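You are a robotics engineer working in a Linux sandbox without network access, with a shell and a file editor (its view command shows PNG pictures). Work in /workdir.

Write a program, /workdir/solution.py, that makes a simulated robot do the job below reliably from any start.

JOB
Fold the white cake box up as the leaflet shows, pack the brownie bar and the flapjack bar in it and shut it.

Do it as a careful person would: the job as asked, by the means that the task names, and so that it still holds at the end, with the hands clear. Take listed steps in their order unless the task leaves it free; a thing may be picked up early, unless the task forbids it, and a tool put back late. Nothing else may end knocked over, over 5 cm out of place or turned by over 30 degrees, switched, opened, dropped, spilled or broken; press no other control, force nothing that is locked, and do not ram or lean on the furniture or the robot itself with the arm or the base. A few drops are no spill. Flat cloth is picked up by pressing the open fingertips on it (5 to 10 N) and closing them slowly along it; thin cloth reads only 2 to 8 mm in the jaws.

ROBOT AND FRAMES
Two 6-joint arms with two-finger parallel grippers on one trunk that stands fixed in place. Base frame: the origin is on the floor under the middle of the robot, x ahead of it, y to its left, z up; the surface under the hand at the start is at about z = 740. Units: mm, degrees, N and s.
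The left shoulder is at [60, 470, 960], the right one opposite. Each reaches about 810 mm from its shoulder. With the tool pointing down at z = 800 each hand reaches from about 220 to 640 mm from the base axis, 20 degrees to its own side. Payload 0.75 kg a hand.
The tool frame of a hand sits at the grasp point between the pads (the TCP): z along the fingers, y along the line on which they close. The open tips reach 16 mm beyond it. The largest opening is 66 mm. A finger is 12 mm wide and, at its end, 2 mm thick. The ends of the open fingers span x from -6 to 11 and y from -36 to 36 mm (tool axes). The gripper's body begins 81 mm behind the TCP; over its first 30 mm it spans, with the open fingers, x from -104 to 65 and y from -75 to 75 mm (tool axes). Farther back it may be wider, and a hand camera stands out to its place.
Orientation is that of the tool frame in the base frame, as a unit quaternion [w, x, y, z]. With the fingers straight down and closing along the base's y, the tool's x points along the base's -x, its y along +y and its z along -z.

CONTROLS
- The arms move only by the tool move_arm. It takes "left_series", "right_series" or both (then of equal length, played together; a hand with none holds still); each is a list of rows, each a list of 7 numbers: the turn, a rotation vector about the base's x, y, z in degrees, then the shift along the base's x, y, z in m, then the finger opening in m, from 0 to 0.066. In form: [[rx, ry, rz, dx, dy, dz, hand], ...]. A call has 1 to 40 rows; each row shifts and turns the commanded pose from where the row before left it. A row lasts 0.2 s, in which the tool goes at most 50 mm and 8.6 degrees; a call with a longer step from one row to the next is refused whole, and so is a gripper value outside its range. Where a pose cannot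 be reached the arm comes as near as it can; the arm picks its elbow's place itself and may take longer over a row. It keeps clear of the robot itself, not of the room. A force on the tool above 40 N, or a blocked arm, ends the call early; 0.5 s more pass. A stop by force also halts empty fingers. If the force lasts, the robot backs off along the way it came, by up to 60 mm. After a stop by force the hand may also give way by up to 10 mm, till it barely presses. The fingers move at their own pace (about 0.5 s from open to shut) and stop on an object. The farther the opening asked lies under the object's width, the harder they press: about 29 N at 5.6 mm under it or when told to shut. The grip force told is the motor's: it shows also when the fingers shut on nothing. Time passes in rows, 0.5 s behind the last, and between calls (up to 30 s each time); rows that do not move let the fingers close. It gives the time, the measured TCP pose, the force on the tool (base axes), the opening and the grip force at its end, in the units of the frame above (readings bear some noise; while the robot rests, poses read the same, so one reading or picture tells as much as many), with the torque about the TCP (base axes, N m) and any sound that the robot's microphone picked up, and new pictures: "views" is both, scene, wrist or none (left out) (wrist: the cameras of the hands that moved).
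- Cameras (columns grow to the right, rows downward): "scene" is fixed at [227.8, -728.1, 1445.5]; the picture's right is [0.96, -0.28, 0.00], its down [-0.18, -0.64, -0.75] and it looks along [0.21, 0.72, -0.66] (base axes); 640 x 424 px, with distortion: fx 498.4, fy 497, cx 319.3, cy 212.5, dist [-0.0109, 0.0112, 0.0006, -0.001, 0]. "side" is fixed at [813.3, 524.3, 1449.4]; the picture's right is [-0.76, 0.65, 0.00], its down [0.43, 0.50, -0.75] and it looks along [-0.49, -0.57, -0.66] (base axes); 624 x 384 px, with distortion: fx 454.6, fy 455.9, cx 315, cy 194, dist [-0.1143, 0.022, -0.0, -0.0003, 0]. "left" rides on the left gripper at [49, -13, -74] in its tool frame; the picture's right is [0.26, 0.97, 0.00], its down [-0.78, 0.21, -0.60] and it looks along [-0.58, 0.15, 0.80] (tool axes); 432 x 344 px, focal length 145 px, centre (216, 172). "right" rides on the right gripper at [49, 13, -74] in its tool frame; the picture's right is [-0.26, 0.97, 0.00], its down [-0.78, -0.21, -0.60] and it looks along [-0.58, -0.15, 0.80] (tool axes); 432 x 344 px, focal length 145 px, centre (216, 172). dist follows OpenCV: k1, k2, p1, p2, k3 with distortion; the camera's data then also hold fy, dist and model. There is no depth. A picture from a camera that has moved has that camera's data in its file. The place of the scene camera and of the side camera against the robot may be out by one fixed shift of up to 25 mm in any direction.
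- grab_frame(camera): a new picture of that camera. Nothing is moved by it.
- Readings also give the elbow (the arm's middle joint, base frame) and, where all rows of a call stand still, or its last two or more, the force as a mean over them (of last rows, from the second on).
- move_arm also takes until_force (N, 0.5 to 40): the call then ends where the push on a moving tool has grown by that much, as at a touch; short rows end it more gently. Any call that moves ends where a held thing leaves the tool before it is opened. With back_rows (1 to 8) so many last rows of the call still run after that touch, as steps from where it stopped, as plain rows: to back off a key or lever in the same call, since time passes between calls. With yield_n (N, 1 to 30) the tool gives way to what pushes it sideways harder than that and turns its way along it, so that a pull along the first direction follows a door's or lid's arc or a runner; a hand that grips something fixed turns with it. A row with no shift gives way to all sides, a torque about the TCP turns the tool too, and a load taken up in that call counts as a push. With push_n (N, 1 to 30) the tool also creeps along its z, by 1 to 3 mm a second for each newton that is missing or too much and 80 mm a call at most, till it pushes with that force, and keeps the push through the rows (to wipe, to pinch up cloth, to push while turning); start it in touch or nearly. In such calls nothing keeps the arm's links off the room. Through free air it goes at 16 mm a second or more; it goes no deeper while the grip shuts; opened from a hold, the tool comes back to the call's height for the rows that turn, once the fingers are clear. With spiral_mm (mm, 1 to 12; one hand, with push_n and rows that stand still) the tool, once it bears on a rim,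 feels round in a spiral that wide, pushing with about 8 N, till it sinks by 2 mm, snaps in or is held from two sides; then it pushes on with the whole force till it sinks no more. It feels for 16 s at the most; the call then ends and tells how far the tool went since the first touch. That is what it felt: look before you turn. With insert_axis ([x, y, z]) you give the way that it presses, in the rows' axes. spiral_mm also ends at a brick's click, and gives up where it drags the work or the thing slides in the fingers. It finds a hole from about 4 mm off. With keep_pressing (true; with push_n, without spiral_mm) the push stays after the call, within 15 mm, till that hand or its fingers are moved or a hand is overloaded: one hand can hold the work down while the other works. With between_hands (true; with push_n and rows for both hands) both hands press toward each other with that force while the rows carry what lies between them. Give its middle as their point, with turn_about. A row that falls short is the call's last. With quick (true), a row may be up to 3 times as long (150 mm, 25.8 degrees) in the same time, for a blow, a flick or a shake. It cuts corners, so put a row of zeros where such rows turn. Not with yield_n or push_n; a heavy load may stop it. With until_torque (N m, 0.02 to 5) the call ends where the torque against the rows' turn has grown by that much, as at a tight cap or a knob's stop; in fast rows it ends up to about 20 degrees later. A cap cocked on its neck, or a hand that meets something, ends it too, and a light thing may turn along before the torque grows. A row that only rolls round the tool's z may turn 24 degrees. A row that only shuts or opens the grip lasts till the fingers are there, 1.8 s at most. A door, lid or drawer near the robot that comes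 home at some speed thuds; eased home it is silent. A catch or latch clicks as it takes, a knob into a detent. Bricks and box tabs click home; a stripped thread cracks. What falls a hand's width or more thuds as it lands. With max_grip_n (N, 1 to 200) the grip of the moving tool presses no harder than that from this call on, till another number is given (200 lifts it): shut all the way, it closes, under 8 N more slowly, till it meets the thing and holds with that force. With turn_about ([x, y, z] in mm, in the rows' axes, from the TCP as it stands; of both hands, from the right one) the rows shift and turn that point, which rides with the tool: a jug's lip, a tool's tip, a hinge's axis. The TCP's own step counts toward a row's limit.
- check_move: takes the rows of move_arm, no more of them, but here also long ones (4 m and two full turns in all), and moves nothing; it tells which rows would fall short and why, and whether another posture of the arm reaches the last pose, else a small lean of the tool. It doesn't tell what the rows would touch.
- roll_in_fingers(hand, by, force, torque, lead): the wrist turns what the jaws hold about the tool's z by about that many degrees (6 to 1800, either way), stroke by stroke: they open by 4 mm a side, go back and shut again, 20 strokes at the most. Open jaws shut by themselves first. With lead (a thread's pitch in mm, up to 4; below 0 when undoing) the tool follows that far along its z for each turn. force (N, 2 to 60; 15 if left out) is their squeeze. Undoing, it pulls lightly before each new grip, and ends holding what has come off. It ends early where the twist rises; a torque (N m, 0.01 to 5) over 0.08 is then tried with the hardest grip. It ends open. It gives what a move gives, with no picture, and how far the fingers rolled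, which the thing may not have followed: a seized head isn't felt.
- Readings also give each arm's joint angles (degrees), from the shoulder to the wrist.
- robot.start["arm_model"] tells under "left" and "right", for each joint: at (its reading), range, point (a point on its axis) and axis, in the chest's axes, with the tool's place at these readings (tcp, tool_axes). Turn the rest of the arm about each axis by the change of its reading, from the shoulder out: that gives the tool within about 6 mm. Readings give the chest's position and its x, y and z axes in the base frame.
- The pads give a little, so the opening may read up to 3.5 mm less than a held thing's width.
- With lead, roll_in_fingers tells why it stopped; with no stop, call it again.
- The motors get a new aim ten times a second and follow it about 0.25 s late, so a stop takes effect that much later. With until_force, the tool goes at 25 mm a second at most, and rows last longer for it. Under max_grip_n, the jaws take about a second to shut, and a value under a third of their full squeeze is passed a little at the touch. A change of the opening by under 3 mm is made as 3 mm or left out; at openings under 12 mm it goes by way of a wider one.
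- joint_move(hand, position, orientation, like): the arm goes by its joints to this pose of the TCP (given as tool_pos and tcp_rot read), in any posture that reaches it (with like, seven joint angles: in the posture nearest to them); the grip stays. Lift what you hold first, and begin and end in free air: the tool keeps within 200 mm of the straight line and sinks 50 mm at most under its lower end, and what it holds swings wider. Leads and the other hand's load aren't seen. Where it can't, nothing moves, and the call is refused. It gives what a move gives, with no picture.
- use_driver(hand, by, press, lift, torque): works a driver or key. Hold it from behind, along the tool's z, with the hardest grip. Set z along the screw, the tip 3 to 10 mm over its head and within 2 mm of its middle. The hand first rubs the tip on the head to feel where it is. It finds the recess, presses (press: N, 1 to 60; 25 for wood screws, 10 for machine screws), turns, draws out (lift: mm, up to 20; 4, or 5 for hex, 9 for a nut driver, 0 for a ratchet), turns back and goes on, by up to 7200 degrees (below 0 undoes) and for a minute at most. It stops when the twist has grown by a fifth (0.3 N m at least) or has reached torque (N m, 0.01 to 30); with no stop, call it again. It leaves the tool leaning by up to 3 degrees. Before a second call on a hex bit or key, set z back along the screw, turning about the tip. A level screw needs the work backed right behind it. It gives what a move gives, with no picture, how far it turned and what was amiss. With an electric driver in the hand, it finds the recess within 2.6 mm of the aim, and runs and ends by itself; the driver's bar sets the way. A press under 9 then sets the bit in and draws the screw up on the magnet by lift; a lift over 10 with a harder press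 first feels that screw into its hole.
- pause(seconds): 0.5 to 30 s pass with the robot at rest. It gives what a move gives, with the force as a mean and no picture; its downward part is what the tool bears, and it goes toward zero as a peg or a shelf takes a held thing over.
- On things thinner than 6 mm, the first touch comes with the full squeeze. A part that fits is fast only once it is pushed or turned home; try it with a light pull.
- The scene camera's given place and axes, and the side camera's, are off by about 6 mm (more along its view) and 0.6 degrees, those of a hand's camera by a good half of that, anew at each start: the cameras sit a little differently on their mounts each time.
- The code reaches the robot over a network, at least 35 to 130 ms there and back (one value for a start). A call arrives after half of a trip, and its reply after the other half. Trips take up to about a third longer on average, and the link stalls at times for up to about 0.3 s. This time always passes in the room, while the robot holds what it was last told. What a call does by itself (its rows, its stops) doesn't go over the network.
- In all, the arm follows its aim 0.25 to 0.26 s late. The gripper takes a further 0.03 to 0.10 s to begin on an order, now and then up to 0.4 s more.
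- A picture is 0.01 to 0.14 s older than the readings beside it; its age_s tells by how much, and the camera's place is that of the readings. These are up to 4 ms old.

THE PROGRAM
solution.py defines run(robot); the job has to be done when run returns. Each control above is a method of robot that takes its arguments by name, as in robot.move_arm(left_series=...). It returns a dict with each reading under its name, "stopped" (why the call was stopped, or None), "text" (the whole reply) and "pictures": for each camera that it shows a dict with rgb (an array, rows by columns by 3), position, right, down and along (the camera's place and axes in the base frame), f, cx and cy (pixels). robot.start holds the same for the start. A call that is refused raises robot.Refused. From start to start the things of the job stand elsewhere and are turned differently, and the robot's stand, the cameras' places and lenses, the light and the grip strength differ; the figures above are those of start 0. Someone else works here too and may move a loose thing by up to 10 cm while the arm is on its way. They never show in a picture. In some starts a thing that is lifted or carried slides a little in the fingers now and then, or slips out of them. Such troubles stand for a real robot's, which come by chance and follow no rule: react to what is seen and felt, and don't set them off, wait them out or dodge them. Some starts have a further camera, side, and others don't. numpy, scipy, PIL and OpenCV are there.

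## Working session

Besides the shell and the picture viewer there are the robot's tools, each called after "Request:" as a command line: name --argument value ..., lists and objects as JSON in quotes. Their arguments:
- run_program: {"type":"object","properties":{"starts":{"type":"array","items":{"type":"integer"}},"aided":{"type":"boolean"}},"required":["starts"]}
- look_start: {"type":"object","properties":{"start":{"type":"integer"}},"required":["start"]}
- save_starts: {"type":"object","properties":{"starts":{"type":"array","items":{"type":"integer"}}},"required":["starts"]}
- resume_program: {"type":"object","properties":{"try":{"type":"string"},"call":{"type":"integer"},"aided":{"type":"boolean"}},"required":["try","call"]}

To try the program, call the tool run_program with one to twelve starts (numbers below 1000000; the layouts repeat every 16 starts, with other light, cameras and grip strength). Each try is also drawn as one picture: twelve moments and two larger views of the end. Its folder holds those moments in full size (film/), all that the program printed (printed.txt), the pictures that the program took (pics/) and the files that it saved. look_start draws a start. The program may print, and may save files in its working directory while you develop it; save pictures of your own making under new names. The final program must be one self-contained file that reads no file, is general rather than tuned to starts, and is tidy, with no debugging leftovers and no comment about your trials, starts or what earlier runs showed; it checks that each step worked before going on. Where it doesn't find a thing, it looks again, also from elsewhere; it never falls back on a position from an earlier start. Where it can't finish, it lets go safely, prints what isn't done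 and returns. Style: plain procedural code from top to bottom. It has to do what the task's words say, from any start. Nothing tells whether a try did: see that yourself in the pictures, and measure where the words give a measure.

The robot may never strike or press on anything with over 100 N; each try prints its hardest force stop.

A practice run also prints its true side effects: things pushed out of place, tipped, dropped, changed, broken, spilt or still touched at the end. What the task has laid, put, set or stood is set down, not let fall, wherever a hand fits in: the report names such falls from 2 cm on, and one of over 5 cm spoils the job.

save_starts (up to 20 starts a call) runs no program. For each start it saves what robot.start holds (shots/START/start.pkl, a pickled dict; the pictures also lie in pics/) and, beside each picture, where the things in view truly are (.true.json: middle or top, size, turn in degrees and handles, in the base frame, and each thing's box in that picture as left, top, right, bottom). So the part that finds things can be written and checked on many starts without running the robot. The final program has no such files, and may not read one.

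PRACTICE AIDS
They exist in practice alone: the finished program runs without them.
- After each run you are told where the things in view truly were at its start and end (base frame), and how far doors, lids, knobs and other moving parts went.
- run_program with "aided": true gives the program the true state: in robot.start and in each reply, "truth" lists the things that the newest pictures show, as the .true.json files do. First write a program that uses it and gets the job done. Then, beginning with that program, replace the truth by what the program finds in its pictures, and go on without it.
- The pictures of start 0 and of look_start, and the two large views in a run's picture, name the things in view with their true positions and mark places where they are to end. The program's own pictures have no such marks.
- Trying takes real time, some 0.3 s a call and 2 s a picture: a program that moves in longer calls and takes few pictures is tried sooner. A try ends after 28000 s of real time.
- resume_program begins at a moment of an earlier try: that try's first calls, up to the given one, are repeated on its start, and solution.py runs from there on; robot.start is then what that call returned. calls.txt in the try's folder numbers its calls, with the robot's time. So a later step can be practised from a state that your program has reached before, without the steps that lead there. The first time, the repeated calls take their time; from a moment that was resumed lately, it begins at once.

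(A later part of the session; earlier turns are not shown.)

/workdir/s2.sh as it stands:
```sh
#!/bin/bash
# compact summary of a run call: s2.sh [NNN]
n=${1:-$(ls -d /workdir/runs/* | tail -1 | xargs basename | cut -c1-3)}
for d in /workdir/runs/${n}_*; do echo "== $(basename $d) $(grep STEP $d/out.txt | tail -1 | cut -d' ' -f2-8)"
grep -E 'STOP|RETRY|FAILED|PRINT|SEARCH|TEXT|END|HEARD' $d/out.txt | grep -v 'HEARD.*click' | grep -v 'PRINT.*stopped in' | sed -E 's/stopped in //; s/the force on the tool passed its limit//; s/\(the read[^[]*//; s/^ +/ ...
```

Request:
run_program --starts '[143,150,135,136,137,138,139,140]' --aided true

```text
start 143: the program ran to its end; ended at 1112 s after 567 calls; force stops 0; side effects: none; picture: runs/120_start143/film.png
truly, at the start (base frame, mm): white cake box middle [448.0, -91.0, 741.0], turned -178.0 degrees; brownie bar middle [321.0, 173.0, 749.0], turned -9.0 degrees; white cake box inside top [448.0, -93.0, 743.0], turned -178.0 degrees; flapjack bar middle [585.0, 151.0, 749.0], turned -30.0 degrees; white cake box right side middle [340.0, -95.0, 741.0], turned to -0.0 degrees (shut 90.0, open 0.0); white cake box right front ear middle [336.0, 17.0, 741.0], turned to -0.0 degrees (shut 90.0, open 0.0); white cake box right back ear middle [344.0, -208.0, 741.0], turned to 0.0 degrees (shut 90.0, open 0.0); white cake box front wall middle [444.0, 22.0, 741.0], turned to -0.0 degrees (shut 90.0, open 0.0); white cake box back wall middle [452.0, -204.0, 741.0], turned to -0.0 degrees (shut 90.0, open 0.0); white cake box wall top middle [443.0, 52.0, 741.0], turned to -0.0 degrees (shut 90.0, open 0.0); white cake box inner wall middle [442.0, 81.0, 741.0], turned to -0.0 degrees (shut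 90.0, open 0.0); white cake box left side middle [556.0, -87.0, 741.0], turned to -0.0 degrees (shut 90.0, open 0.0); white cake box left front ear middle [552.0, 25.0, 741.0], turned to -0.0 degrees (shut 90.0, open 0.0); white cake box right lid wing middle [359.0, -319.0, 741.0], turned to 0.0 degrees (shut 90.0, open 0.0); white cake box left back ear middle [560.0, -200.0, 741.0], turned to 0.0 degrees (shut 90.0, open 0.0); white cake box lid middle [456.0, -312.0, 741.0], turned to 0.0 degrees (shut 90.0, open 0.0)
truly, at the end (base frame, mm): white cake box middle [397.0, 102.0, 741.0], turned 180.0 degrees; brownie bar middle [395.0, 124.0, 752.0], turned 90.0 degrees; white cake box inside top [397.0, 100.0, 743.0], turned 180.0 degrees; white cake box wall top middle [397.0, 186.0, 795.0], turned to 86.4 degrees (shut 90.0, open 0.0); white cake box right front ear middle [345.0, 186.0, 768.0], turned to 89.6 degrees (shut 90.0, open 0.0); white cake box front wall middle [397.0, 189.0, 768.0], turned to 89.5 degrees (shut 90.0, open 0.0); white cake box lid flap middle [397.0, 177.0, 776.0], turned to 88.6 degrees (shut 90.0, open 0.0); white cake box inner wall middle [397.0, 182.0, 769.0], turned to 92.8 degrees (shut 90.0, open 0.0); white cake box lid middle [397.0, 95.0, 796.0], turned to 91.0 degrees (shut 90.0, open 0.0); white cake box right lid wing middle [322.0, 99.0, 776.0], turned to 96.0 degrees (shut 90.0, open 0.0); white cake box right side middle [316.0, 102.0, 768.0], turned to 90.8 degrees (shut 90.0, open 0.0); white cake box left lid wing middle [471.0, 99.0, 776.0], turned to 97.2 degrees (shut 90.0, open 0.0); white cake box left side middle [479.0, 102.0, 768.0], turned to 89.3 degrees (shut 90.0, open 0.0); white cake box right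 back ear middle [345.0, 20.0, 768.0], turned to 92.2 degrees (shut 90.0, open 0.0); white cake box back wall middle [397.0, 14.0, 768.0], turned to 87.7 degrees (shut 90.0, open 0.0); leaflet middle [707.0, -305.0, 873.0], turned -107.0 degrees
truly, parts that move: white cake box right side turns from 90 (shut) to 0 (open) degrees: -0 at the start, -0 to 155.4 on the way, 90.8 at the end; white cake box right front ear turns from 90 (shut) to 0 (open) degrees: -0 at the start, -60.6 to 150.9 on the way, 89.6 at the end; white cake box right back ear turns from 90 (shut) to 0 (open) degrees: 0 at the start, -60.5 to 159.1 on the way, 92.2 at the end; white cake box front wall turns from 90 (shut) to 0 (open) degrees: -0 at the start, -0.1 to 90.5 on the way, 89.5 at the end; white cake box back wall turns from 90 (shut) to 0 (open) degrees: -0 at the start, -0.4 to 90.6 on the way, 87.7 at the end; white cake box wall top turns from 90 (shut) to 0 (open) degrees: -0 at the start, -0 to 91.5 on the way, 86.4 at the end; white cake box inner wall turns from 90 (shut) to 0 (open) degrees: -0 at the start, -0 to 122.2 on the way, 92.8 at the end; white cake box left side turns from 90 (shut) to 0 (open) degrees: -0 at the start, -0 to 147.6 on the way, 89.3 at the end

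start 150: the program ran to its end; ended at 1164 s after 597 calls; force stops 0; side effects: none; picture: runs/120_start150/film.png
truly, at the start (base frame, mm): white cake box middle [420.0, -283.0, 741.0], turned 141.0 degrees; brownie bar middle [363.0, 2.0, 749.0], turned -88.0 degrees; white cake box inside top [419.0, -285.0, 743.0], turned 141.0 degrees; flapjack bar middle [526.0, -28.0, 749.0], turned 71.0 degrees; leaflet middle [505.0, -550.0, 873.0], turned -132.0 degrees; white cake box left side middle [504.0, -351.0, 741.0], turned to -0.0 degrees (shut 90.0, open 0.0); white cake box left back ear middle [433.0, -439.0, 741.0], turned to 0.0 degrees (shut 90.0, open 0.0); white cake box back wall middle [349.0, -372.0, 741.0], turned to -0.0 degrees (shut 90.0, open 0.0); white cake box left front ear middle [574.0, -263.0, 741.0], turned to -0.0 degrees (shut 90.0, open 0.0); white cake box left lid wing middle [355.0, -520.0, 741.0], turned to 0.0 degrees (shut 90.0, open 0.0); white cake box front wall middle [490.0, -195.0, 741.0], turned to -0.0 degrees (shut 90.0, open 0.0); white cake box lid middle [281.0, -456.0, 741.0], turned to 0.0 degrees (shut 90.0, open 0.0); white cake box right side middle [335.0, -216.0, 741.0], turned to -0.0 degrees (shut 90.0, open 0.0); white cake box right back ear middle [265.0, -304.0, 741.0], turned to 0.0 degrees (shut 90.0, open 0.0); white cake box wall top middle [509.0, -172.0, 741.0], turned to -0.0 degrees (shut 90.0, open 0.0); white cake box inner wall middle [528.0, -149.0, 741.0], turned to -0.0 degrees (shut 90.0, open 0.0)
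truly, at the end (base frame, mm): white cake box middle [402.0, 99.0, 741.0], turned 178.0 degrees; brownie bar middle [404.0, 122.0, 752.0], turned -92.0 degrees; white cake box inside top [402.0, 97.0, 743.0], turned 178.0 degrees; flapjack bar middle [401.0, 58.0, 752.0], turned 88.0 degrees; white cake box wall top middle [404.0, 182.0, 794.0], turned to 92.7 degrees (shut 90.0, open 0.0); white cake box right front ear middle [352.0, 184.0, 768.0], turned to 89.6 degrees (shut 90.0, open 0.0); white cake box front wall middle [404.0, 186.0, 768.0], turned to 89.5 degrees (shut 90.0, open 0.0); white cake box lid flap middle [404.0, 174.0, 774.0], turned to 87.9 degrees (shut 90.0, open 0.0); white cake box inner wall middle [404.0, 179.0, 768.0], turned to 86.6 degrees (shut 90.0, open 0.0); white cake box left front ear middle [456.0, 181.0, 767.0], turned to 89.6 degrees (shut 90.0, open 0.0); leaflet middle [505.0, -550.0, 873.0], turned -132.0 degrees; white cake box lid middle [401.0, 92.0, 795.0], turned to 91.8 degrees (shut 90.0, open 0.0); white cake box right lid wing middle [325.0, 98.0, 774.0], turned to 92.2 degrees (shut 90.0, open 0.0); white cake box right side middle [320.0, 102.0, 768.0], turned to 90.7 degrees (shut 90.0, open 0.0); white cake box left lid wing middle [476.0, 93.0, 775.0], turned to 95.4 degrees (shut 90.0, open 0.0); white cake box left side middle [482.0, 96.0, 768.0], turned to 91.4 degrees (shut 90.0, open 0.0)
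truly, parts that move: white cake box left side turns from 90 (shut) to 0 (open) degrees: -0 at the start, -0 to 158.2 on the way, 91.4 at the end; white cake box left back ear turns from 90 (shut) to 0 (open) degrees: 0 at the start, -69.2 to 159.9 on the way, 92.6 at the end; white cake box back wall turns from 90 (shut) to 0 (open) degrees: -0 at the start, -1.2 to 90.6 on the way, 87.8 at the end; white cake box left front ear turns from 90 (shut) to 0 (open) degrees: -0 at the start, -69.3 to 146.6 on the way, 89.6 at the end; white cake box left lid wing turns from 90 (shut) to 0 (open) degrees: 0 at the start, 0 to 160.4 on the way, 95.4 at the end; white cake box front wall turns from 90 (shut) to 0 (open) degrees: -0 at the start, -0.1 to 90.5 on the way, 89.5 at the end; white cake box lid turns from 90 (shut) to 0 (open) degrees: 0 at the start, 0 to 91.8 on the way, 91.8 at the end; white cake box right side turns from 90 (shut) to 0 (open) degrees: -0 at the start, -0 to 155.3 on the way, 90.7 at the end

start 135: the program ran to its end; ended at 1178 s after 587 calls; force stops 0; side effects: none; picture: runs/120_start135/film.png
truly, at the start (base frame, mm): white cake box middle [342.0, -123.0, 741.0], turned -152.0 degrees; brownie bar middle [281.0, 207.0, 749.0], turned -78.0 degrees; white cake box inside top [343.0, -125.0, 743.0], turned -152.0 degrees; flapjack bar middle [452.0, 204.0, 749.0], turned 167.0 degrees; white cake box right side middle [246.0, -173.0, 741.0], turned to -0.0 degrees (shut 90.0, open 0.0); white cake box back wall middle [394.0, -223.0, 741.0], turned to -0.0 degrees (shut 90.0, open 0.0); white cake box left front ear middle [386.0, 27.0, 741.0], turned to -0.0 degrees (shut 90.0, open 0.0); white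 cake box right back ear middle [298.0, -273.0, 741.0], turned to 0.0 degrees (shut 90.0, open 0.0); white cake box front wall middle [289.0, -23.0, 741.0], turned to -0.0 degrees (shut 90.0, open 0.0); white cake box inner wall middle [262.0, 30.0, 741.0], turned to -0.0 degrees (shut 90.0, open 0.0); white cake box left side middle [438.0, -73.0, 741.0], turned to -0.0 degrees (shut 90.0, open 0.0); white cake box right front ear middle [194.0, -73.0, 741.0], turned to -0.0 degrees (shut 90.0, open 0.0); white cake box wall top middle [276.0, 4.0, 741.0], turned to -0.0 degrees (shut 90.0, open 0.0); white cake box left back ear middle [490.0, -173.0, 741.0], turned to 0.0 degrees (shut 90.0, open 0.0); white cake box lid middle [444.0, -319.0, 741.0], turned to 0.0 degrees (shut 90.0, open 0.0); white cake box right lid wing middle [359.0, -367.0, 741.0], turned to 0.0 degrees (shut 90.0, open 0.0)
truly, at the end (base frame, mm): white cake box middle [395.0, 110.0, 741.0], turned -177.0 degrees; brownie bar middle [397.0, 132.0, 752.0], turned -87.0 degrees; white cake box inside top [396.0, 108.0, 743.0], turned -177.0 degrees; flapjack bar middle [397.0, 69.0, 752.0], turned 93.0 degrees; white cake box wall top middle [392.0, 193.0, 794.0], turned to 92.6 degrees (shut 90.0, open 0.0); white cake box front wall middle [392.0, 196.0, 768.0], turned to 89.5 degrees (shut 90.0, open 0.0); white cake box lid flap middle [392.0, 185.0, 773.0], turned to 87.9 degrees (shut 90.0, open 0.0); white cake box inner wall middle [392.0, 189.0, 768.0], turned to 86.6 degrees (shut 90.0, open 0.0); white cake box left front ear middle [443.0, 195.0, 767.0], turned to 89.6 degrees (shut 90.0, open 0.0); white cake box lid middle [396.0, 103.0, 795.0], turned to 91.9 degrees (shut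 90.0, open 0.0); white cake box right lid wing middle [321.0, 103.0, 774.0], turned to 95.5 degrees (shut 90.0, open 0.0); white cake box right side middle [314.0, 106.0, 768.0], turned to 90.0 degrees (shut 90.0, open 0.0); white cake box left lid wing middle [472.0, 109.0, 774.0], turned to 91.7 degrees (shut 90.0, open 0.0); white cake box left side middle [476.0, 113.0, 768.0], turned to 91.4 degrees (shut 90.0, open 0.0); white cake box right back ear middle [347.0, 25.0, 768.0], turned to 92.0 degrees (shut 90.0, open 0.0); white cake box back wall middle [399.0, 22.0, 768.0], turned to 87.8 degrees (shut 90.0, open 0.0)
truly, parts that move: white cake box right side turns from 90 (shut) to 0 (open) degrees: -0 at the start, -0 to 157.9 on the way, 90 at the end; white cake box back wall turns from 90 (shut) to 0 (open) degrees: -0 at the start, -1.6 to 90.6 on the way, 87.8 at the end; white cake box left front ear turns from 90 (shut) to 0 (open) degrees: -0 at the start, -71.6 to 150.9 on the way, 89.6 at the end; white cake box right back ear turns from 90 (shut) to 0 (open) degrees: 0 at the start, -68.5 to 159.1 on the way, 92 at the end; white cake box front wall turns from 90 (shut) to 0 (open) degrees: -0 at the start, -0.1 to 90.5 on the way, 89.5 at the end; white cake box inner wall turns from 90 (shut) to 0 (open) degrees: -0 at the start, -0 to 109.2 on the way, 86.6 at the end; white cake box left side turns from 90 (shut) to 0 (open) degrees: -0 at the start, -0 to 158.9 on the way, 91.4 at the end; white cake box right front ear turns from 90 (shut) to 0 (open) degrees: -0 at the start, -68.6 to 146.8 on the way, 89.6 at the end

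start 136: the program ran to its end; ended at 1255 s after 657 calls; force stops 3, the hardest at 49 N; side effects: none; picture: runs/120_start136/film.png
truly, at the start (base frame, mm): white cake box middle [388.0, -192.0, 741.0], turned -165.0 degrees; brownie bar middle [341.0, 130.0, 749.0], turned 17.0 degrees; white cake box inside top [388.0, -194.0, 743.0], turned -165.0 degrees; flapjack bar middle [462.0, 174.0, 749.0], turned 159.0 degrees; white cake box inner wall middle [344.0, -25.0, 741.0], turned to -0.0 degrees (shut 90.0, open 0.0); white cake box wall top middle [352.0, -53.0, 741.0], turned to -0.0 degrees (shut 90.0, open 0.0); white cake box front wall middle [359.0, -82.0, 741.0], turned to -0.0 degrees (shut 90.0, open 0.0); white cake box left front ear middle [464.0, -56.0, 741.0], turned to -0.0 degrees (shut 90.0, open 0.0); white cake box back wall middle [416.0, -302.0, 741.0], turned to -0.0 degrees (shut 90.0, open 0.0); white cake box right front ear middle [255.0, -110.0, 741.0], turned to -0.0 degrees (shut 90.0, open 0.0); white cake box right side middle [283.0, -219.0, 741.0], turned to -0.0 degrees (shut 90.0, open 0.0); white cake box left side middle [493.0, -165.0, 741.0], turned to -0.0 degrees (shut 90.0, open 0.0); white cake box right back ear middle [312.0, -328.0, 741.0], turned to 0.0 degrees (shut 90.0, open 0.0); white cake box left back ear middle [521.0, -274.0, 741.0], turned to 0.0 degrees (shut 90.0, open 0.0); white cake box lid middle [444.0, -406.0, 741.0], turned to 0.0 degrees (shut 90.0, open 0.0); white cake box right lid wing middle [350.0, -434.0, 741.0], turned to 0.0 degrees (shut 90.0, open 0.0)
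truly, at the end (base frame, mm): white cake box middle [391.0, 122.0, 741.0], turned -180.0 degrees; brownie bar middle [391.0, 144.0, 752.0], turned 90.0 degrees; white cake box inside top [391.0, 120.0, 743.0], turned -180.0 degrees; flapjack bar middle [393.0, 81.0, 752.0], turned 91.0 degrees; white cake box wall top middle [391.0, 205.0, 795.0], turned to 83.4 degrees (shut 90.0, open 0.0); white cake box right front ear middle [339.0, 205.0, 768.0], turned to 89.6 degrees (shut 90.0, open 0.0); white cake box front wall middle [391.0, 208.0, 768.0], turned to 89.5 degrees (shut 90.0, open 0.0); white cake box inner wall middle [391.0, 201.0, 769.0], turned to 95.8 degrees (shut 90.0, open 0.0); white cake box lid flap middle [391.0, 197.0, 772.0], turned to 87.4 degrees (shut 90.0, open 0.0); white cake box left front ear middle [443.0, 205.0, 768.0], turned to 89.6 degrees (shut 90.0, open 0.0); white cake box lid middle [391.0, 115.0, 794.0], turned to 92.3 degrees (shut 90.0, open 0.0); white cake box right lid wing middle [315.0, 118.0, 774.0], turned to 91.7 degrees (shut 90.0, open 0.0); white cake box right side middle [310.0, 121.0, 768.0], turned to 90.6 degrees (shut 90.0, open 0.0); white cake box left lid wing middle [467.0, 118.0, 774.0], turned to 92.8 degrees (shut 90.0, open 0.0); white cake box left side middle [472.0, 122.0, 768.0], turned to 90.7 degrees (shut 90.0, open 0.0); white cake box right back ear middle [340.0, 39.0, 768.0], turned to 91.6 degrees (shut 90.0, open 0.0)
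truly, parts that move: white cake box inner wall turns from 90 (shut) to 0 (open) degrees: -0 at the start, -0 to 119.1 on the way, 95.8 at the end; white cake box wall top turns from 90 (shut) to 0 (open) degrees: -0 at the start, -0.1 to 96.7 on the way, 83.4 at the end; white cake box front wall turns from 90 (shut) to 0 (open) degrees: -0 at the start, -0.1 to 90.5 on the way, 89.5 at the end; white cake box left front ear turns from 90 (shut) to 0 (open) degrees: -0 at the start, -67.9 to 148.4 on the way, 89.6 at the end; white cake box back wall turns from 90 (shut) to 0 (open) degrees: -0 at the start, -0.6 to 90.6 on the way, 87.8 at the end; white cake box right front ear turns from 90 (shut) to 0 (open) degrees: -0 at the start, -65.5 to 152.6 on the way, 89.6 at the end; white cake box right side turns from 90 (shut) to 0 (open) degrees: -0 at the start, -0 to 156.9 on the way, 90.6 at the end; white cake box left side turns from 90 (shut) to 0 (open) degrees: -0 at the start, -0 to 157.8 on the way, 90.7 at the end

start 137: the program ran to its end; ended at 1129 s after 586 calls; force stops 0; side effects: none; picture: runs/120_start137/film.png
truly, at the start (base frame, mm): white cake box middle [292.0, -20.0, 741.0], turned -151.0 degrees; brownie bar middle [293.0, 217.0, 749.0], turned 57.0 degrees; white cake box inside top [293.0, -22.0, 743.0], turned -151.0 degrees; flapjack bar middle [421.0, 198.0, 749.0], turned 5.0 degrees; white cake box back wall middle [347.0, -119.0, 741.0], turned to -0.0 degrees (shut 90.0, open 0.0); white cake box right side middle [198.0, -73.0, 741.0], turned to -0.0 degrees (shut 90.0, open 0.0); white cake box right back ear middle [253.0, -171.0, 741.0], turned to 0.0 degrees (shut 90.0, open 0.0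); white cake box left side middle [386.0, 33.0, 741.0], turned to -0.0 degrees (shut 90.0, open 0.0); white cake box front wall middle [236.0, 79.0, 741.0], turned to -0.0 degrees (shut 90.0, open 0.0); white cake box left back ear middle [441.0, -65.0, 741.0], turned to 0.0 degrees (shut 90.0, open 0.0); white cake box wall top middle [221.0, 105.0, 741.0], turned to -0.0 degrees (shut 90.0, open 0.0); white cake box lid middle [401.0, -213.0, 741.0], turned to 0.0 degrees (shut 90.0, open 0.0); white cake box left front ear middle [330.0, 131.0, 741.0], turned to -0.0 degrees (shut 90.0, open 0.0); white cake box right lid wing middle [317.0, -264.0, 741.0], turned to 0.0 degrees (shut 90.0, open 0.0); white cake box inner wall middle [207.0, 130.0, 741.0], turned to -0.0 degrees (shut 90.0, open 0.0); white cake box left lid wing middle [487.0, -168.0, 741.0], turned to 0.0 degrees (shut 90.0, open 0.0)
truly, at the end (base frame, mm): white cake box middle [408.0, 103.0, 741.0], turned 179.0 degrees; brownie bar middle [406.0, 123.0, 752.0], turned 89.0 degrees; white cake box inside top [408.0, 101.0, 743.0], turned 179.0 degrees; flapjack bar middle [406.0, 60.0, 752.0], turned -92.0 degrees; white cake box wall top middle [410.0, 187.0, 795.0], turned to 87.4 degrees (shut 90.0, open 0.0); white cake box front wall middle [410.0, 190.0, 768.0], turned to 89.5 degrees (shut 90.0, open 0.0); white cake box inner wall middle [410.0, 183.0, 769.0], turned to 91.8 degrees (shut 90.0, open 0.0); white cake box lid flap middle [410.0, 178.0, 773.0], turned to 87.6 degrees (shut 90.0, open 0.0); white cake box left front ear middle [462.0, 185.0, 768.0], turned to 89.6 degrees (shut 90.0, open 0.0); white cake box lid middle [408.0, 96.0, 795.0], turned to 92.1 degrees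 (shut 90.0, open 0.0); white cake box right lid wing middle [332.0, 101.0, 774.0], turned to 93.3 degrees (shut 90.0, open 0.0); white cake box right side middle [327.0, 105.0, 768.0], turned to 91.1 degrees (shut 90.0, open 0.0); white cake box left lid wing middle [482.0, 98.0, 774.0], turned to 97.4 degrees (shut 90.0, open 0.0); white cake box left side middle [490.0, 101.0, 768.0], turned to 89.4 degrees (shut 90.0, open 0.0); leaflet middle [675.0, -229.0, 873.0], turned -99.0 degrees; white cake box right back ear middle [355.0, 22.0, 767.0], turned to 91.3 degrees (shut 90.0, open 0.0)
truly, parts that move: white cake box back wall turns from 90 (shut) to 0 (open) degrees: -0 at the start, -0.4 to 90.6 on the way, 87.7 at the end; white cake box right side turns from 90 (shut) to 0 (open) degrees: -0 at the start, -0 to 153.7 on the way, 91.1 at the end; white cake box right back ear turns from 90 (shut) to 0 (open) degrees: 0 at the start, -54.8 to 156.3 on the way, 91.3 at the end; white cake box left side turns from 90 (shut) to 0 (open) degrees: -0 at the start, -0 to 155.1 on the way, 89.4 at the end; white cake box front wall turns from 90 (shut) to 0 (open) degrees: -0 at the start, -0.1 to 90.5 on the way, 89.5 at the end; white cake box left back ear turns from 90 (shut) to 0 (open) degrees: 0 at the start, -58.8 to 159 on the way, 90.5 at the end; white cake box wall top turns from 90 (shut) to 0 (open) degrees: -0 at the start, -0 to 91.5 on the way, 87.4 at the end; white cake box lid turns from 90 (shut) to 0 (open) degrees: 0 at the start, 0 to 92.1 on the way, 92.1 at the end

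start 138: the program ran to its end; ended at 1113 s after 666 calls; force stops 0; side effects: none; picture: runs/120_start138/film.png
truly, at the start (base frame, mm): white cake box middle [425.0, -81.0, 741.0], turned 176.0 degrees; brownie bar middle [322.0, 174.0, 749.0], turned -9.0 degrees; white cake box inside top [425.0, -83.0, 743.0], turned 176.0 degrees; flapjack bar middle [457.0, 212.0, 749.0], turned -56.0 degrees; white cake box right side middle [317.0, -73.0, 741.0], turned to -0.0 degrees (shut 90.0, open 0.0); white cake box inner wall middle [439.0, 91.0, 741.0], turned to -0.0 degrees (shut 90.0, open 0.0); white cake box right back ear middle [309.0, -185.0, 741.0], turned to 0.0 degrees (shut 90.0, open 0.0); white cake box wall top middle [436.0, 61.0, 741.0], turned to -0.0 degrees (shut 90.0, open 0.0); white cake box right front ear middle [326.0, 39.0, 741.0], turned to -0.0 degrees (shut 90.0, open 0.0); white cake box front wall middle [434.0, 32.0, 741.0], turned to -0.0 degrees (shut 90.0, open 0.0); white cake box back wall middle [417.0, -194.0, 741.0], turned to -0.0 degrees (shut 90.0, open 0.0); white cake box right lid wing middle [311.0, -298.0, 741.0], turned to 0.0 degrees (shut 90.0, open 0.0); white cake box left front ear middle [542.0, 23.0, 741.0], turned to -0.0 degrees (shut 90.0, open 0.0); white cake box lid middle [408.0, -302.0, 741.0], turned to 0.0 degrees (shut 90.0, open 0.0); white cake box left side middle [533.0, -90.0, 741.0], turned to -0.0 degrees (shut 90.0, open 0.0); white cake box left back ear middle [524.0, -202.0, 741.0], turned to 0.0 degrees (shut 90.0, open 0.0)
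truly, at the end (base frame, mm): white cake box middle [395.0, -70.0, 742.0], turned -171.0 degrees; brownie bar middle [433.0, 328.0, 749.0], turned 91.0 degrees; white cake box inside top [395.0, -71.0, 743.0], turned -171.0 degrees; flapjack bar middle [548.0, 308.0, 749.0], turned -90.0 degrees; white cake box right lid wing middle [333.0, -306.0, 742.0], turned to 0.2 degrees (shut 90.0, open 0.0); white cake box lid flap middle [444.0, -390.0, 742.0], turned to 0.9 degrees (shut 90.0, open 0.0); white cake box lid middle [429.0, -288.0, 741.0], turned to 0.0 degrees (shut 90.0, open 0.0); white cake box right back ear middle [353.0, -165.0, 771.0], turned to 80.2 degrees (shut 90.0, open 0.0); white cake box back wall middle [412.0, -182.0, 742.0], turned to -0.0 degrees (shut 90.0, open 0.0); white cake box left lid wing middle [526.0, -277.0, 742.0], turned to 0.0 degrees (shut 90.0, open 0.0); white cake box left back ear middle [459.0, -146.0, 767.0], turned to 85.9 degrees (shut 90.0, open 0.0); white cake box right side middle [312.0, -82.0, 768.0], turned to 83.5 degrees (shut 90.0, open 0.0); white cake box inner wall middle [375.0, 61.0, 785.0], turned to 66.1 degrees (shut 90.0, open 0.0); white cake box wall top middle [374.0, 69.0, 759.0], turned to 30.0 degrees (shut 90.0, open 0.0); white cake box front wall middle [378.0, 41.0, 749.0], turned to 16.0 degrees (shut 90.0, open 0.0); white cake box right front ear middle [322.0, 18.0, 771.0], turned to 60.7 degrees (shut 90.0, open 0.0)
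truly, parts that move: white cake box right side turns from 90 (shut) to 0 (open) degrees: -0 at the start, -0 to 157.9 on the way, 83.5 at the end; white cake box inner wall turns from 90 (shut) to 0 (open) degrees: -0 at the start, -0 to 128.2 on the way, 66.1 at the end; white cake box right back ear turns from 90 (shut) to 0 (open) degrees: 0 at the start, -68.6 to 158.4 on the way, 80.2 at the end; white cake box wall top turns from 90 (shut) to 0 (open) degrees: -0 at the start, -0 to 60.7 on the way, 30 at the end; white cake box right front ear turns from 90 (shut) to 0 (open) degrees: -0 at the start, -68.6 to 100.3 on the way, 60.7 at the end; white cake box front wall turns from 90 (shut) to 0 (open) degrees: -0 at the start, -0.1 to 91.2 on the way, 16 at the end; white cake box back wall turns from 90 (shut) to 0 (open) degrees: -0 at the start, -1.8 to 2.3 on the way, -0 at the end; white cake box right lid wing turns from 90 (shut) to 0 (open) degrees: 0 at the start, 0 to 0.2 on the way, 0.2 at the end

start 139: the program ran to its end; ended at 1645 s after 877 calls; force stops 2, the hardest at 40 N; side effects: none; picture: runs/120_start139/film.png
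truly, at the start (base frame, mm): white cake box middle [359.0, -59.0, 741.0], turned 158.0 degrees; brownie bar middle [312.0, 265.0, 749.0], turned 131.0 degrees; white cake box inside top [358.0, -61.0, 743.0], turned 158.0 degrees; flapjack bar middle [596.0, 224.0, 749.0], turned 162.0 degrees; white cake box right side middle [258.0, -18.0, 741.0], turned to -0.0 degrees (shut 90.0, open 0.0); white cake box right back ear middle [216.0, -122.0, 741.0], turned to 0.0 degrees (shut 90.0, open 0.0); white cake box right front ear middle [301.0, 86.0, 741.0], turned to -0.0 degrees (shut 90.0, open 0.0); white cake box back wall middle [315.0, -164.0, 741.0], turned to -0.0 degrees (shut 90.0, open 0.0); white cake box front wall middle [402.0, 45.0, 741.0], turned to -0.0 degrees (shut 90.0, open 0.0); white cake box wall top middle [413.0, 73.0, 741.0], turned to -0.0 degrees (shut 90.0, open 0.0); white cake box left side middle [459.0, -100.0, 741.0], turned to -0.0 degrees (shut 90.0, open 0.0); white cake box inner wall middle [424.0, 100.0, 741.0], turned to -0.0 degrees (shut 90.0, open 0.0); white cake box left back ear middle [416.0, -205.0, 741.0], turned to 0.0 degrees (shut 90.0, open 0.0); white cake box left front ear middle [501.0, 4.0, 741.0], turned to -0.0 degrees (shut 90.0, open 0.0); white cake box right lid wing middle [183.0, -230.0, 741.0], turned to 0.0 degrees (shut 90.0, open 0.0); white cake box lid middle [274.0, -264.0, 741.0], turned to -0.0 degrees (shut 90.0, open 0.0)
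truly, at the end (base frame, mm): white cake box middle [397.0, 107.0, 741.0], turned 180.0 degrees; brownie bar middle [394.0, 126.0, 752.0], turned 90.0 degrees; white cake box inside top [397.0, 105.0, 743.0], turned 180.0 degrees; flapjack bar middle [396.0, 65.0, 752.0], turned 89.0 degrees; white cake box wall top middle [398.0, 190.0, 795.0], turned to 83.0 degrees (shut 90.0, open 0.0); white cake box right front ear middle [346.0, 191.0, 768.0], turned to 89.6 degrees (shut 90.0, open 0.0); white cake box front wall middle [398.0, 194.0, 768.0], turned to 89.5 degrees (shut 90.0, open 0.0); white cake box lid flap middle [398.0, 182.0, 774.0], turned to 88.2 degrees (shut 90.0, open 0.0); white cake box inner wall middle [398.0, 186.0, 769.0], turned to 96.2 degrees (shut 90.0, open 0.0); white cake box left front ear middle [449.0, 190.0, 767.0], turned to 89.6 degrees (shut 90.0, open 0.0); white cake box lid middle [397.0, 100.0, 795.0], turned to 91.5 degrees (shut 90.0, open 0.0); white cake box right lid wing middle [322.0, 104.0, 775.0], turned to 95.0 degrees (shut 90.0, open 0.0); white cake box right side middle [316.0, 107.0, 768.0], turned to 90.8 degrees (shut 90.0, open 0.0); white cake box left lid wing middle [472.0, 103.0, 775.0], turned to 96.2 degrees (shut 90.0, open 0.0); white cake box left side middle [478.0, 106.0, 768.0], turned to 91.4 degrees (shut 90.0, open 0.0); white cake box right back ear middle [345.0, 26.0, 768.0], turned to 93.3 degrees (shut 90.0, open 0.0)
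truly, parts that move: white cake box right side turns from 90 (shut) to 0 (open) degrees: -0 at the start, -0 to 157.3 on the way, 90.8 at the end; white cake box right back ear turns from 90 (shut) to 0 (open) degrees: 0 at the start, -66.6 to 158.1 on the way, 93.3 at the end; white cake box right front ear turns from 90 (shut) to 0 (open) degrees: -0 at the start, -66.7 to 149.6 on the way, 89.6 at the end; white cake box back wall turns from 90 (shut) to 0 (open) degrees: -0 at the start, -0.9 to 90.6 on the way, 87.9 at the end; white cake box front wall turns from 90 (shut) to 0 (open) degrees: -0 at the start, -0.4 to 90.8 on the way, 89.5 at the end; white cake box wall top turns from 90 (shut) to 0 (open) degrees: -0 at the start, -10.1 to 87.9 on the way, 83 at the end; white cake box left side turns from 90 (shut) to 0 (open) degrees: -0 at the start, -0 to 158.4 on the way, 91.4 at the end; white cake box inner wall turns from 90 (shut) to 0 (open) degrees: -0 at the start, -0 to 139.5 on the way, 96.2 at the end

start 140: the program ran to its end; ended at 1198 s after 621 calls; force stops 0; side effects: none; picture: runs/120_start140/film.png
truly, at the start (base frame, mm): white cake box middle [343.0, -166.0, 741.0], turned 160.0 degrees; brownie bar middle [322.0, 100.0, 749.0], turned -9.0 degrees; white cake box inside top [342.0, -167.0, 743.0], turned 160.0 degrees; flapjack bar middle [525.0, 177.0, 749.0], turned 114.0 degrees; white cake box inner wall middle [402.0, -3.0, 741.0], turned to -0.0 degrees (shut 90.0, open 0.0); white cake box wall top middle [392.0, -31.0, 741.0], turned to -0.0 degrees (shut 90.0, open 0.0); white cake box right front ear middle [280.0, -23.0, 741.0], turned to -0.0 degrees (shut 90.0, open 0.0);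 white cake box front wall middle [382.0, -59.0, 741.0], turned to -0.0 degrees (shut 90.0, open 0.0); white cake box right side middle [241.0, -129.0, 741.0], turned to -0.0 degrees (shut 90.0, open 0.0); white cake box back wall middle [304.0, -272.0, 741.0], turned to -0.0 degrees (shut 90.0, open 0.0); white cake box left side middle [445.0, -203.0, 741.0], turned to -0.0 degrees (shut 90.0, open 0.0); white cake box left front ear middle [483.0, -97.0, 741.0], turned to -0.0 degrees (shut 90.0, open 0.0); white cake box right back ear middle [203.0, -234.0, 741.0], turned to 0.0 degrees (shut 90.0, open 0.0); white cake box left back ear middle [406.0, -308.0, 741.0], turned to 0.0 degrees (shut 90.0, open 0.0); white cake box lid middle [267.0, -374.0, 741.0], turned to 0.0 degrees (shut 90.0, open 0.0); white cake box right lid wing middle [174.0, -343.0, 741.0], turned to 0.0 degrees (shut 90.0, open 0.0)
truly, at the end (base frame, mm): white cake box middle [391.0, 105.0, 741.0], turned 180.0 degrees; brownie bar middle [390.0, 125.0, 752.0], turned 90.0 degrees; white cake box inside top [391.0, 103.0, 743.0], turned 180.0 degrees; flapjack bar middle [395.0, 60.0, 752.0], turned 90.0 degrees; white cake box wall top middle [392.0, 188.0, 795.0], turned to 88.2 degrees (shut 90.0, open 0.0); white cake box right front ear middle [340.0, 188.0, 768.0], turned to 89.6 degrees (shut 90.0, open 0.0); white cake box front wall middle [392.0, 192.0, 768.0], turned to 89.5 degrees (shut 90.0, open 0.0); white cake box lid flap middle [392.0, 180.0, 774.0], turned to 88.1 degrees (shut 90.0, open 0.0); white cake box inner wall middle [392.0, 185.0, 769.0], turned to 91.0 degrees (shut 90.0, open 0.0); white cake box left front ear middle [443.0, 188.0, 767.0], turned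 to 89.6 degrees (shut 90.0, open 0.0); white cake box lid middle [391.0, 98.0, 795.0], turned to 91.7 degrees (shut 90.0, open 0.0); white cake box right lid wing middle [315.0, 102.0, 775.0], turned to 92.5 degrees (shut 90.0, open 0.0); white cake box right side middle [310.0, 105.0, 768.0], turned to 89.9 degrees (shut 90.0, open 0.0); white cake box left lid wing middle [466.0, 101.0, 775.0], turned to 96.8 degrees (shut 90.0, open 0.0); white cake box left side middle [472.0, 105.0, 768.0], turned to 91.4 degrees (shut 90.0, open 0.0); white cake box right back ear middle [339.0, 23.0, 768.0], turned to 92.2 degrees (shut 90.0, open 0.0)
truly, parts that move: white cake box inner wall turns from 90 (shut) to 0 (open) degrees: -0 at the start, -0 to 111.5 on the way, 91 at the end; white cake box wall top turns from 90 (shut) to 0 (open) degrees: -0 at the start, -0 to 97.2 on the way, 88.2 at the end; white cake box right front ear turns from 90 (shut) to 0 (open) degrees: -0 at the start, -64.2 to 149.8 on the way, 89.6 at the end; white cake box front wall turns from 90 (shut) to 0 (open) degrees: -0 at the start, -0.1 to 90.5 on the way, 89.5 at the end; white cake box right side turns from 90 (shut) to 0 (open) degrees: -0 at the start, -0 to 156.5 on the way, 89.9 at the end; white cake box back wall turns from 90 (shut) to 0 (open) degrees: -0 at the start, -0.4 to 90.6 on the way, 87.8 at the end; white cake box left side turns from 90 (shut) to 0 (open) degrees: -0 at the start, -0 to 158 on the way, 91.4 at the end; white cake box left front ear turns from 90 (shut) to 0 (open) degrees: -0 at the start, -68.6 to 151.3 on the way, 89.6 at the end
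```

```bash
cd /workdir; ./s2.sh 120 | grep -v SEARCH | cut -c1-140
```

```text
== 120_start135 29 shut ok call 587 t=1176 cpu=2
RETRY bring_blank 1
RETRY lift_flap RW 1
END RS=90 LS=91 RFE=90 LFE=90 RBE=92 LBE=93 FW=90 WT=93 IW=87 BW=88 LID=92 RW=96 LW=92 LF=88 [ 3. 22. 12.] [ -0. -41.  12.]
== 120_start136 29 shut ok call 657 t=1254 cpu=2
RETRY bring_blank 1
STOP 313 roll_front:1209>brush:257 row 6 (right hand):  at 40 N [ 2.  0. -1.] [-0. -3.  2.]
RETRY roll_front 1
STOP 420 lift_flap:1073 row 2 (right hand):  at 49 N [ 2. -0.  2.] [-1. -2.  1.]
RETRY lift_flap LF 1
STOP 440 lift_flap:1073 row 2 (right hand):  at 44 N [ 2. -1.  2.] [0. 1. 3.]
RETRY lift_flap LF 2
END RS=91 LS=91 RFE=90 LFE=90 RBE=92 LBE=94 FW=90 WT=83 IW=96 BW=41 LID=92 RW=92 LW=93 LF=87 [ 0. 22. 12.] [  2. -41.  12.]
== 120_start137 29 shut ok call 586 t=1128 cpu=2
RETRY bring_blank 1
END RS=91 LS=89 RFE=90 LFE=90 RBE=91 LBE=94 FW=90 WT=87 IW=92 BW=41 LID=92 RW=93 LW=97 LF=88 [-2. 20. 12.] [ -1. -43.  12.]
== 120_start138 18 move_on LID FAILED call 660 t=1104
PRINT Cut short: the inner wall doesn't lie against the front wall
RETRY roll_front 1
STOP 356 roll_front:1212>seat_tabs:1236>grip:278 row 1 (left hand): the held thing left the tool; the commanded pose is now the measu [-2.  
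RETRY roll_front 2
STOP 384 roll_front:1209>brush:257 row 5 (left hand): the held thing left the tool; the commanded pose is now the measu [-1.  0.  1.] [1. 0.
PRINT Cut short: the front wall isn't between the fingers
PRINT Cut short: the front wall isn't between the fingers
PRINT Cut short: the front wall isn't between the fingers
PRINT Cut short: the front wall isn't between the fingers
PRINT Cut short: the front wall isn't between the fingers
PRINT Cut short: the front wall isn't between the fingers
PRINT Cut short: the front wall isn't between the fingers
PRINT Cut short: the front wall isn't between the fingers
PRINT Cut short: the front wall isn't between the fingers
PRINT Cut short: the front wall isn't between the fingers
PRINT Cut short: the front wall isn't between the fingers
PRINT Cut short: the front wall isn't between the fingers
STEP 18 move_on LID FAILED call 660 t=1104 cpu=13 peak 30 l move_on:1323>place_box:1313>shift_box:1287>take_front:1280 | 
END RS=84 LS=92 RFE=61 LFE=88 RBE=80 LBE=86 FW=16 WT=30 IW=66 BW=-0 LID=0 RW=0 LW=0 LF=1 [100. 387.   9.] [210. 349.   9.]
== 120_start139 29 shut ok call 877 t=1644 cpu=2
RETRY bring_blank 1
STOP 272 lift_flap:1071 row 15 (left hand):  at 40 N [  9. -13.   2.] [ 1. -0.  3.]
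RETRY lift_flap IW 1
PRINT Cut short: the inner wall doesn't lie against the front wall
RETRY roll_front 1
PRINT Cut short: the inner wall doesn't lie against the front wall
RETRY roll_front 2
PRINT Cut short: the inner wall doesn't lie against the front wall
RETRY roll_front 3
PRINT Cut short: the inner wall doesn't lie against the front wall
RETRY roll_front 4
PRINT Cut short: the inner wall doesn't lie against the front wall
RETRY roll_front 5
STOP 549 roll_front:1207>brush:257 row 4 (left hand):  at 40 N [0. 1. 6.] [3. 0. 3.]
RETRY roll_front 6
END RS=91 LS=91 RFE=90 LFE=90 RBE=93 LBE=95 FW=90 WT=83 IW=96 BW=42 LID=92 RW=95 LW=96 LF=88 [-3. 19. 12.] [ -1. -42.  12.]
== 120_start140 29 shut ok call 621 t=1197 cpu=2
RETRY bring_blank 1
RETRY lift_flap RW 1
END RS=90 LS=91 RFE=90 LFE=90 RBE=92 LBE=94 FW=90 WT=88 IW=91 BW=41 LID=92 RW=92 LW=97 LF=88 [-1. 20. 12.] [  4. -45.  12.]
== 120_start143 29 shut ok call 567 t=1112 cpu=2
END RS=91 LS=89 RFE=90 LFE=90 RBE=92 LBE=92 FW=90 WT=86 IW=93 BW=88 LID=91 RW=96 LW=97 LF=89 [-2. 22. 12.] [ -2. -43.  12.]
== 120_start150 29 shut ok call 597 t=1162 cpu=2
RETRY bring_blank 1
RETRY bring_blank 2
END RS=91 LS=91 RFE=90 LFE=90 RBE=90 LBE=94 FW=90 WT=93 IW=87 BW=41 LID=92 RW=92 LW=95 LF=88 [ 1. 23. 12.] [  0. -41.  12.]
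```

```bash
cd /workdir; sed -n '/STEP 8 /,$p' runs/120_start138/out.txt | cut -c1-170 | grep -v ' bar ' | grep -v plan | head -70
```

```text
STEP 8 fold_flap LS ok call 150 t=338 cpu=0 peak 25 r fold_flap:1125>fold_over:1099 | 
  #156 located [398.3 -95.6  -1.8] dbox [-4.3 -3.4 -0.2] bare 0.017 | 
  #165 located [399.2 -97.5  -2.1] dbox [-4.2 -3.5  0.1] bare 0.041 | 
  #171 ear LBE 95/95
STEP 9 fold_ear 1 -1 ok call 172 t=375 cpu=1 peak 27 l fold_ear:1146>travel:335 | LS=90 LBE=95
  #176 located [397.6 -96.3  -2.5] dbox [-4.6 -3.7 -0.5] bare 0.030 | 
  #182 ear RBE 90/94
STEP 10 fold_ear -1 -1 ok call 183 t=399 cpu=0 peak 24 l fold_ear:1152>brush:257 | RS=89 RBE=94
  #192 located [399.2 -94.3  -1.5] dbox [-4.2 -3.7 -0.5] bare 0.015 | 
  #204 located [394.7 -10.6   1.3] dbox [-3.7 -3.4 -0.3] bare 0.007 | 
STEP 11 move_on FW ok call 205 t=437 cpu=1 peak 20 l move_on:1323>place_box:1311>draw_box:1298>hold:1027>bear:270 | 
  #209 located [394.7 -10.7   1.3] dbox [-3.7 -3.3 -0.3] bare 0.013 | 
  #218 located [392.6 -12.6   1.5] dbox [-3.6 -3.4 -0.5] bare 0.026 | RBE=89 LBE=92
  #224 ear LFE 85/89
STEP 12 fold_ear 1 1 ok call 225 t=476 cpu=1 peak 23 l fold_ear:1152>brush:257 | LFE=89
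  #229 located [391.8 -14.4   1.1] dbox [-3.8 -3.6 -0.1] bare 0.015 | 
  #235 ear RFE 70/61
STEP 13 fold_ear -1 1 ok call 236 t=500 cpu=0 peak 30 l fold_ear:1152>brush:257 | RFE=61 RBE=87
  #240 located [400.2 -28.9   7.4] dbox [-3.2 -4.1 -0.4] bare 0.000 | 
  LIFT IW True [2 w0 g8][-3 w-1 g8] 
STEP 14 lift_flap IW ok call 251 t=524 cpu=0 peak 34 l lift_flap:1071 | IW=10
  #255 located [399.6 -28.8   7.5] dbox [-3.6 -3.2 -0.5] bare 0.000 | 
  LIFT IW True [0 w2 g4][-4 w-0 g8] 
STEP 15 lift_flap IW ok call 262 t=541 cpu=0 peak 35 l lift_flap:1071 | LS=92 IW=16
  #265 located [399.5 -27.4   7.3] dbox [-3.5 -3.6 -0.3] bare 0.004 FW -0/-0 | 
  #274 located [400.7 -27.1   7. ] dbox [-4.7 -3.9  0. ] bare 0.000 FW 44/44 | RS=75 RFE=72 FW=44 IW=18
STEP 16 raise_front ok call 275 t=560 cpu=0 peak 25 r raise_front:1177 | 
  #286 grip seat_tabs:1236 34.90 26.50
  #290 grip seat_tabs:1236 39.20 27.20
  #294 grip seat_tabs:1236 40.20 26.40
  #298 grip seat_tabs:1236 39.60 26.80
  #302 grip seat_tabs:1236 39.60 26.30
  #306 grip seat_tabs:1236 40.00 26.90
  PRINT Cut short: the inner wall doesn't lie against the front wall
  #313 grip back_off:1496 0.00 21.40
  SEARCH [400.7 -27.1   7. ] -> [396.7 -47.1   8.2]
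  #323 located [396.8 -43.3   7.2] dbox [-2.8 -3.7 -0.2] bare 0.000 | RS=86 RFE=84 FW=51 WT=4 IW=73
  #335 located [391.4 -14.9   7.5] dbox [-3.4 -3.1 -0.5] bare 0.000 | RBE=84 LBE=89 FW=49
  RETRY roll_front 1
  #338 located [391.5 -14.8   7.5] dbox [-3.5 -3.2 -0.5] bare 0.001 FW 44/49 WT 29/4 IW 58/73 | 
  #342 located [391.6 -14.7   7.4] dbox [-3.6 -3.3 -0.4] bare 0.002 | 
  STOP 356 roll_front:1212>seat_tabs:1236>grip:278 stopped in row 1 (left hand): the held thing left the tool; the commanded pose is now the measu [-2.  6.  3.] [1. 0. 2.
  PRINT Cut short: stopped in row 1 (left hand): the held thing left the tool; the commanded pose is now the measured one
  #360 grip back_off:1496 0.00 21.30
  SEARCH [391.6 -14.7   7.4] -> [391.6  -2.7   7.4]
  RETRY roll_front 2
  #368 located [392.3   1.9   7.4] dbox [-2.3 -2.9 -0.4] bare 0.004 FW 48/51 WT 89/25 IW -0/74 | RFE=85 RBE=81 LBE=86 FW=51 WT=25
  #372 located [392.6   2.2   7.3] dbox [-2.6 -3.2 -0.3] bare 0.002 | RS=88
  STOP 384 roll_front:1209>brush:257 stopped in row 5 (left hand): the held thing left the tool; the commanded pose is now the measu [-1.  0.  1.] [1. 0. 3.]
  #387 grip seat_tabs:1236 8.20 24.30
  #389 grip seat_tabs:1244 8.80 11.80
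  #394 grip seat_tabs:1249 13.20 10.00
  #413 located [420.8  13.1   7.2] dbox [-2.8 -4.1 -0.2] bare 0.007 FW 109/51 WT 31/34 IW 1/75 | WT=34
STEP 17 roll_front ok call 414 t=775 cpu=5 peak 31 l roll_front:1212>seat_tabs:1237 | 
  #419 located [421.1  13.4   7. ] dbox [-3.1 -4.4  0. ] bare 0.012 | 
  #431 located [384.8 -13.8   8.9] dbox [-2.8 -3.2 -0.9] bare 0.008 | 
  #438 located [384.3 -14.1   9. ] dbox [-2.3 -2.9 -1. ] bare 0.005 | 
  #442 grip take_front:1281 29.80 12.70
  PRINT Cut short: the front wall isn't between the fingers
  SEARCH [384.3 -14.1   9. ] -> [396.3 -62.1  10.2]
  #456 located [398.3 -66.4   9.3] dbox [-3.3 -3.6 -0.3] bare 0.010 | RS=84 RFE=63 FW=17 WT=30 IW=66
  #462 grip take_front:1281 0.00 15.80
  PRINT Cut short: the front wall isn't between the fingers
  #464 grip back_off:1496 0.00 15.60
  SEARCH [398.3 -66.4   9.3] -> [398.3 -62.4   9.3]
  #476 located [398.  -66.4   9.4] dbox [-3.  -3.6 -0.4] bare 0.008 | 
  #479 grip take_front:1281 0.00 21.00
  PRINT Cut short: the front wall isn't between the fingers
  #481 grip back_off:1496 0.00 20.90
  SEARCH [398.  -66.4   9.4] -> [398.  -66.4   9.4]
```

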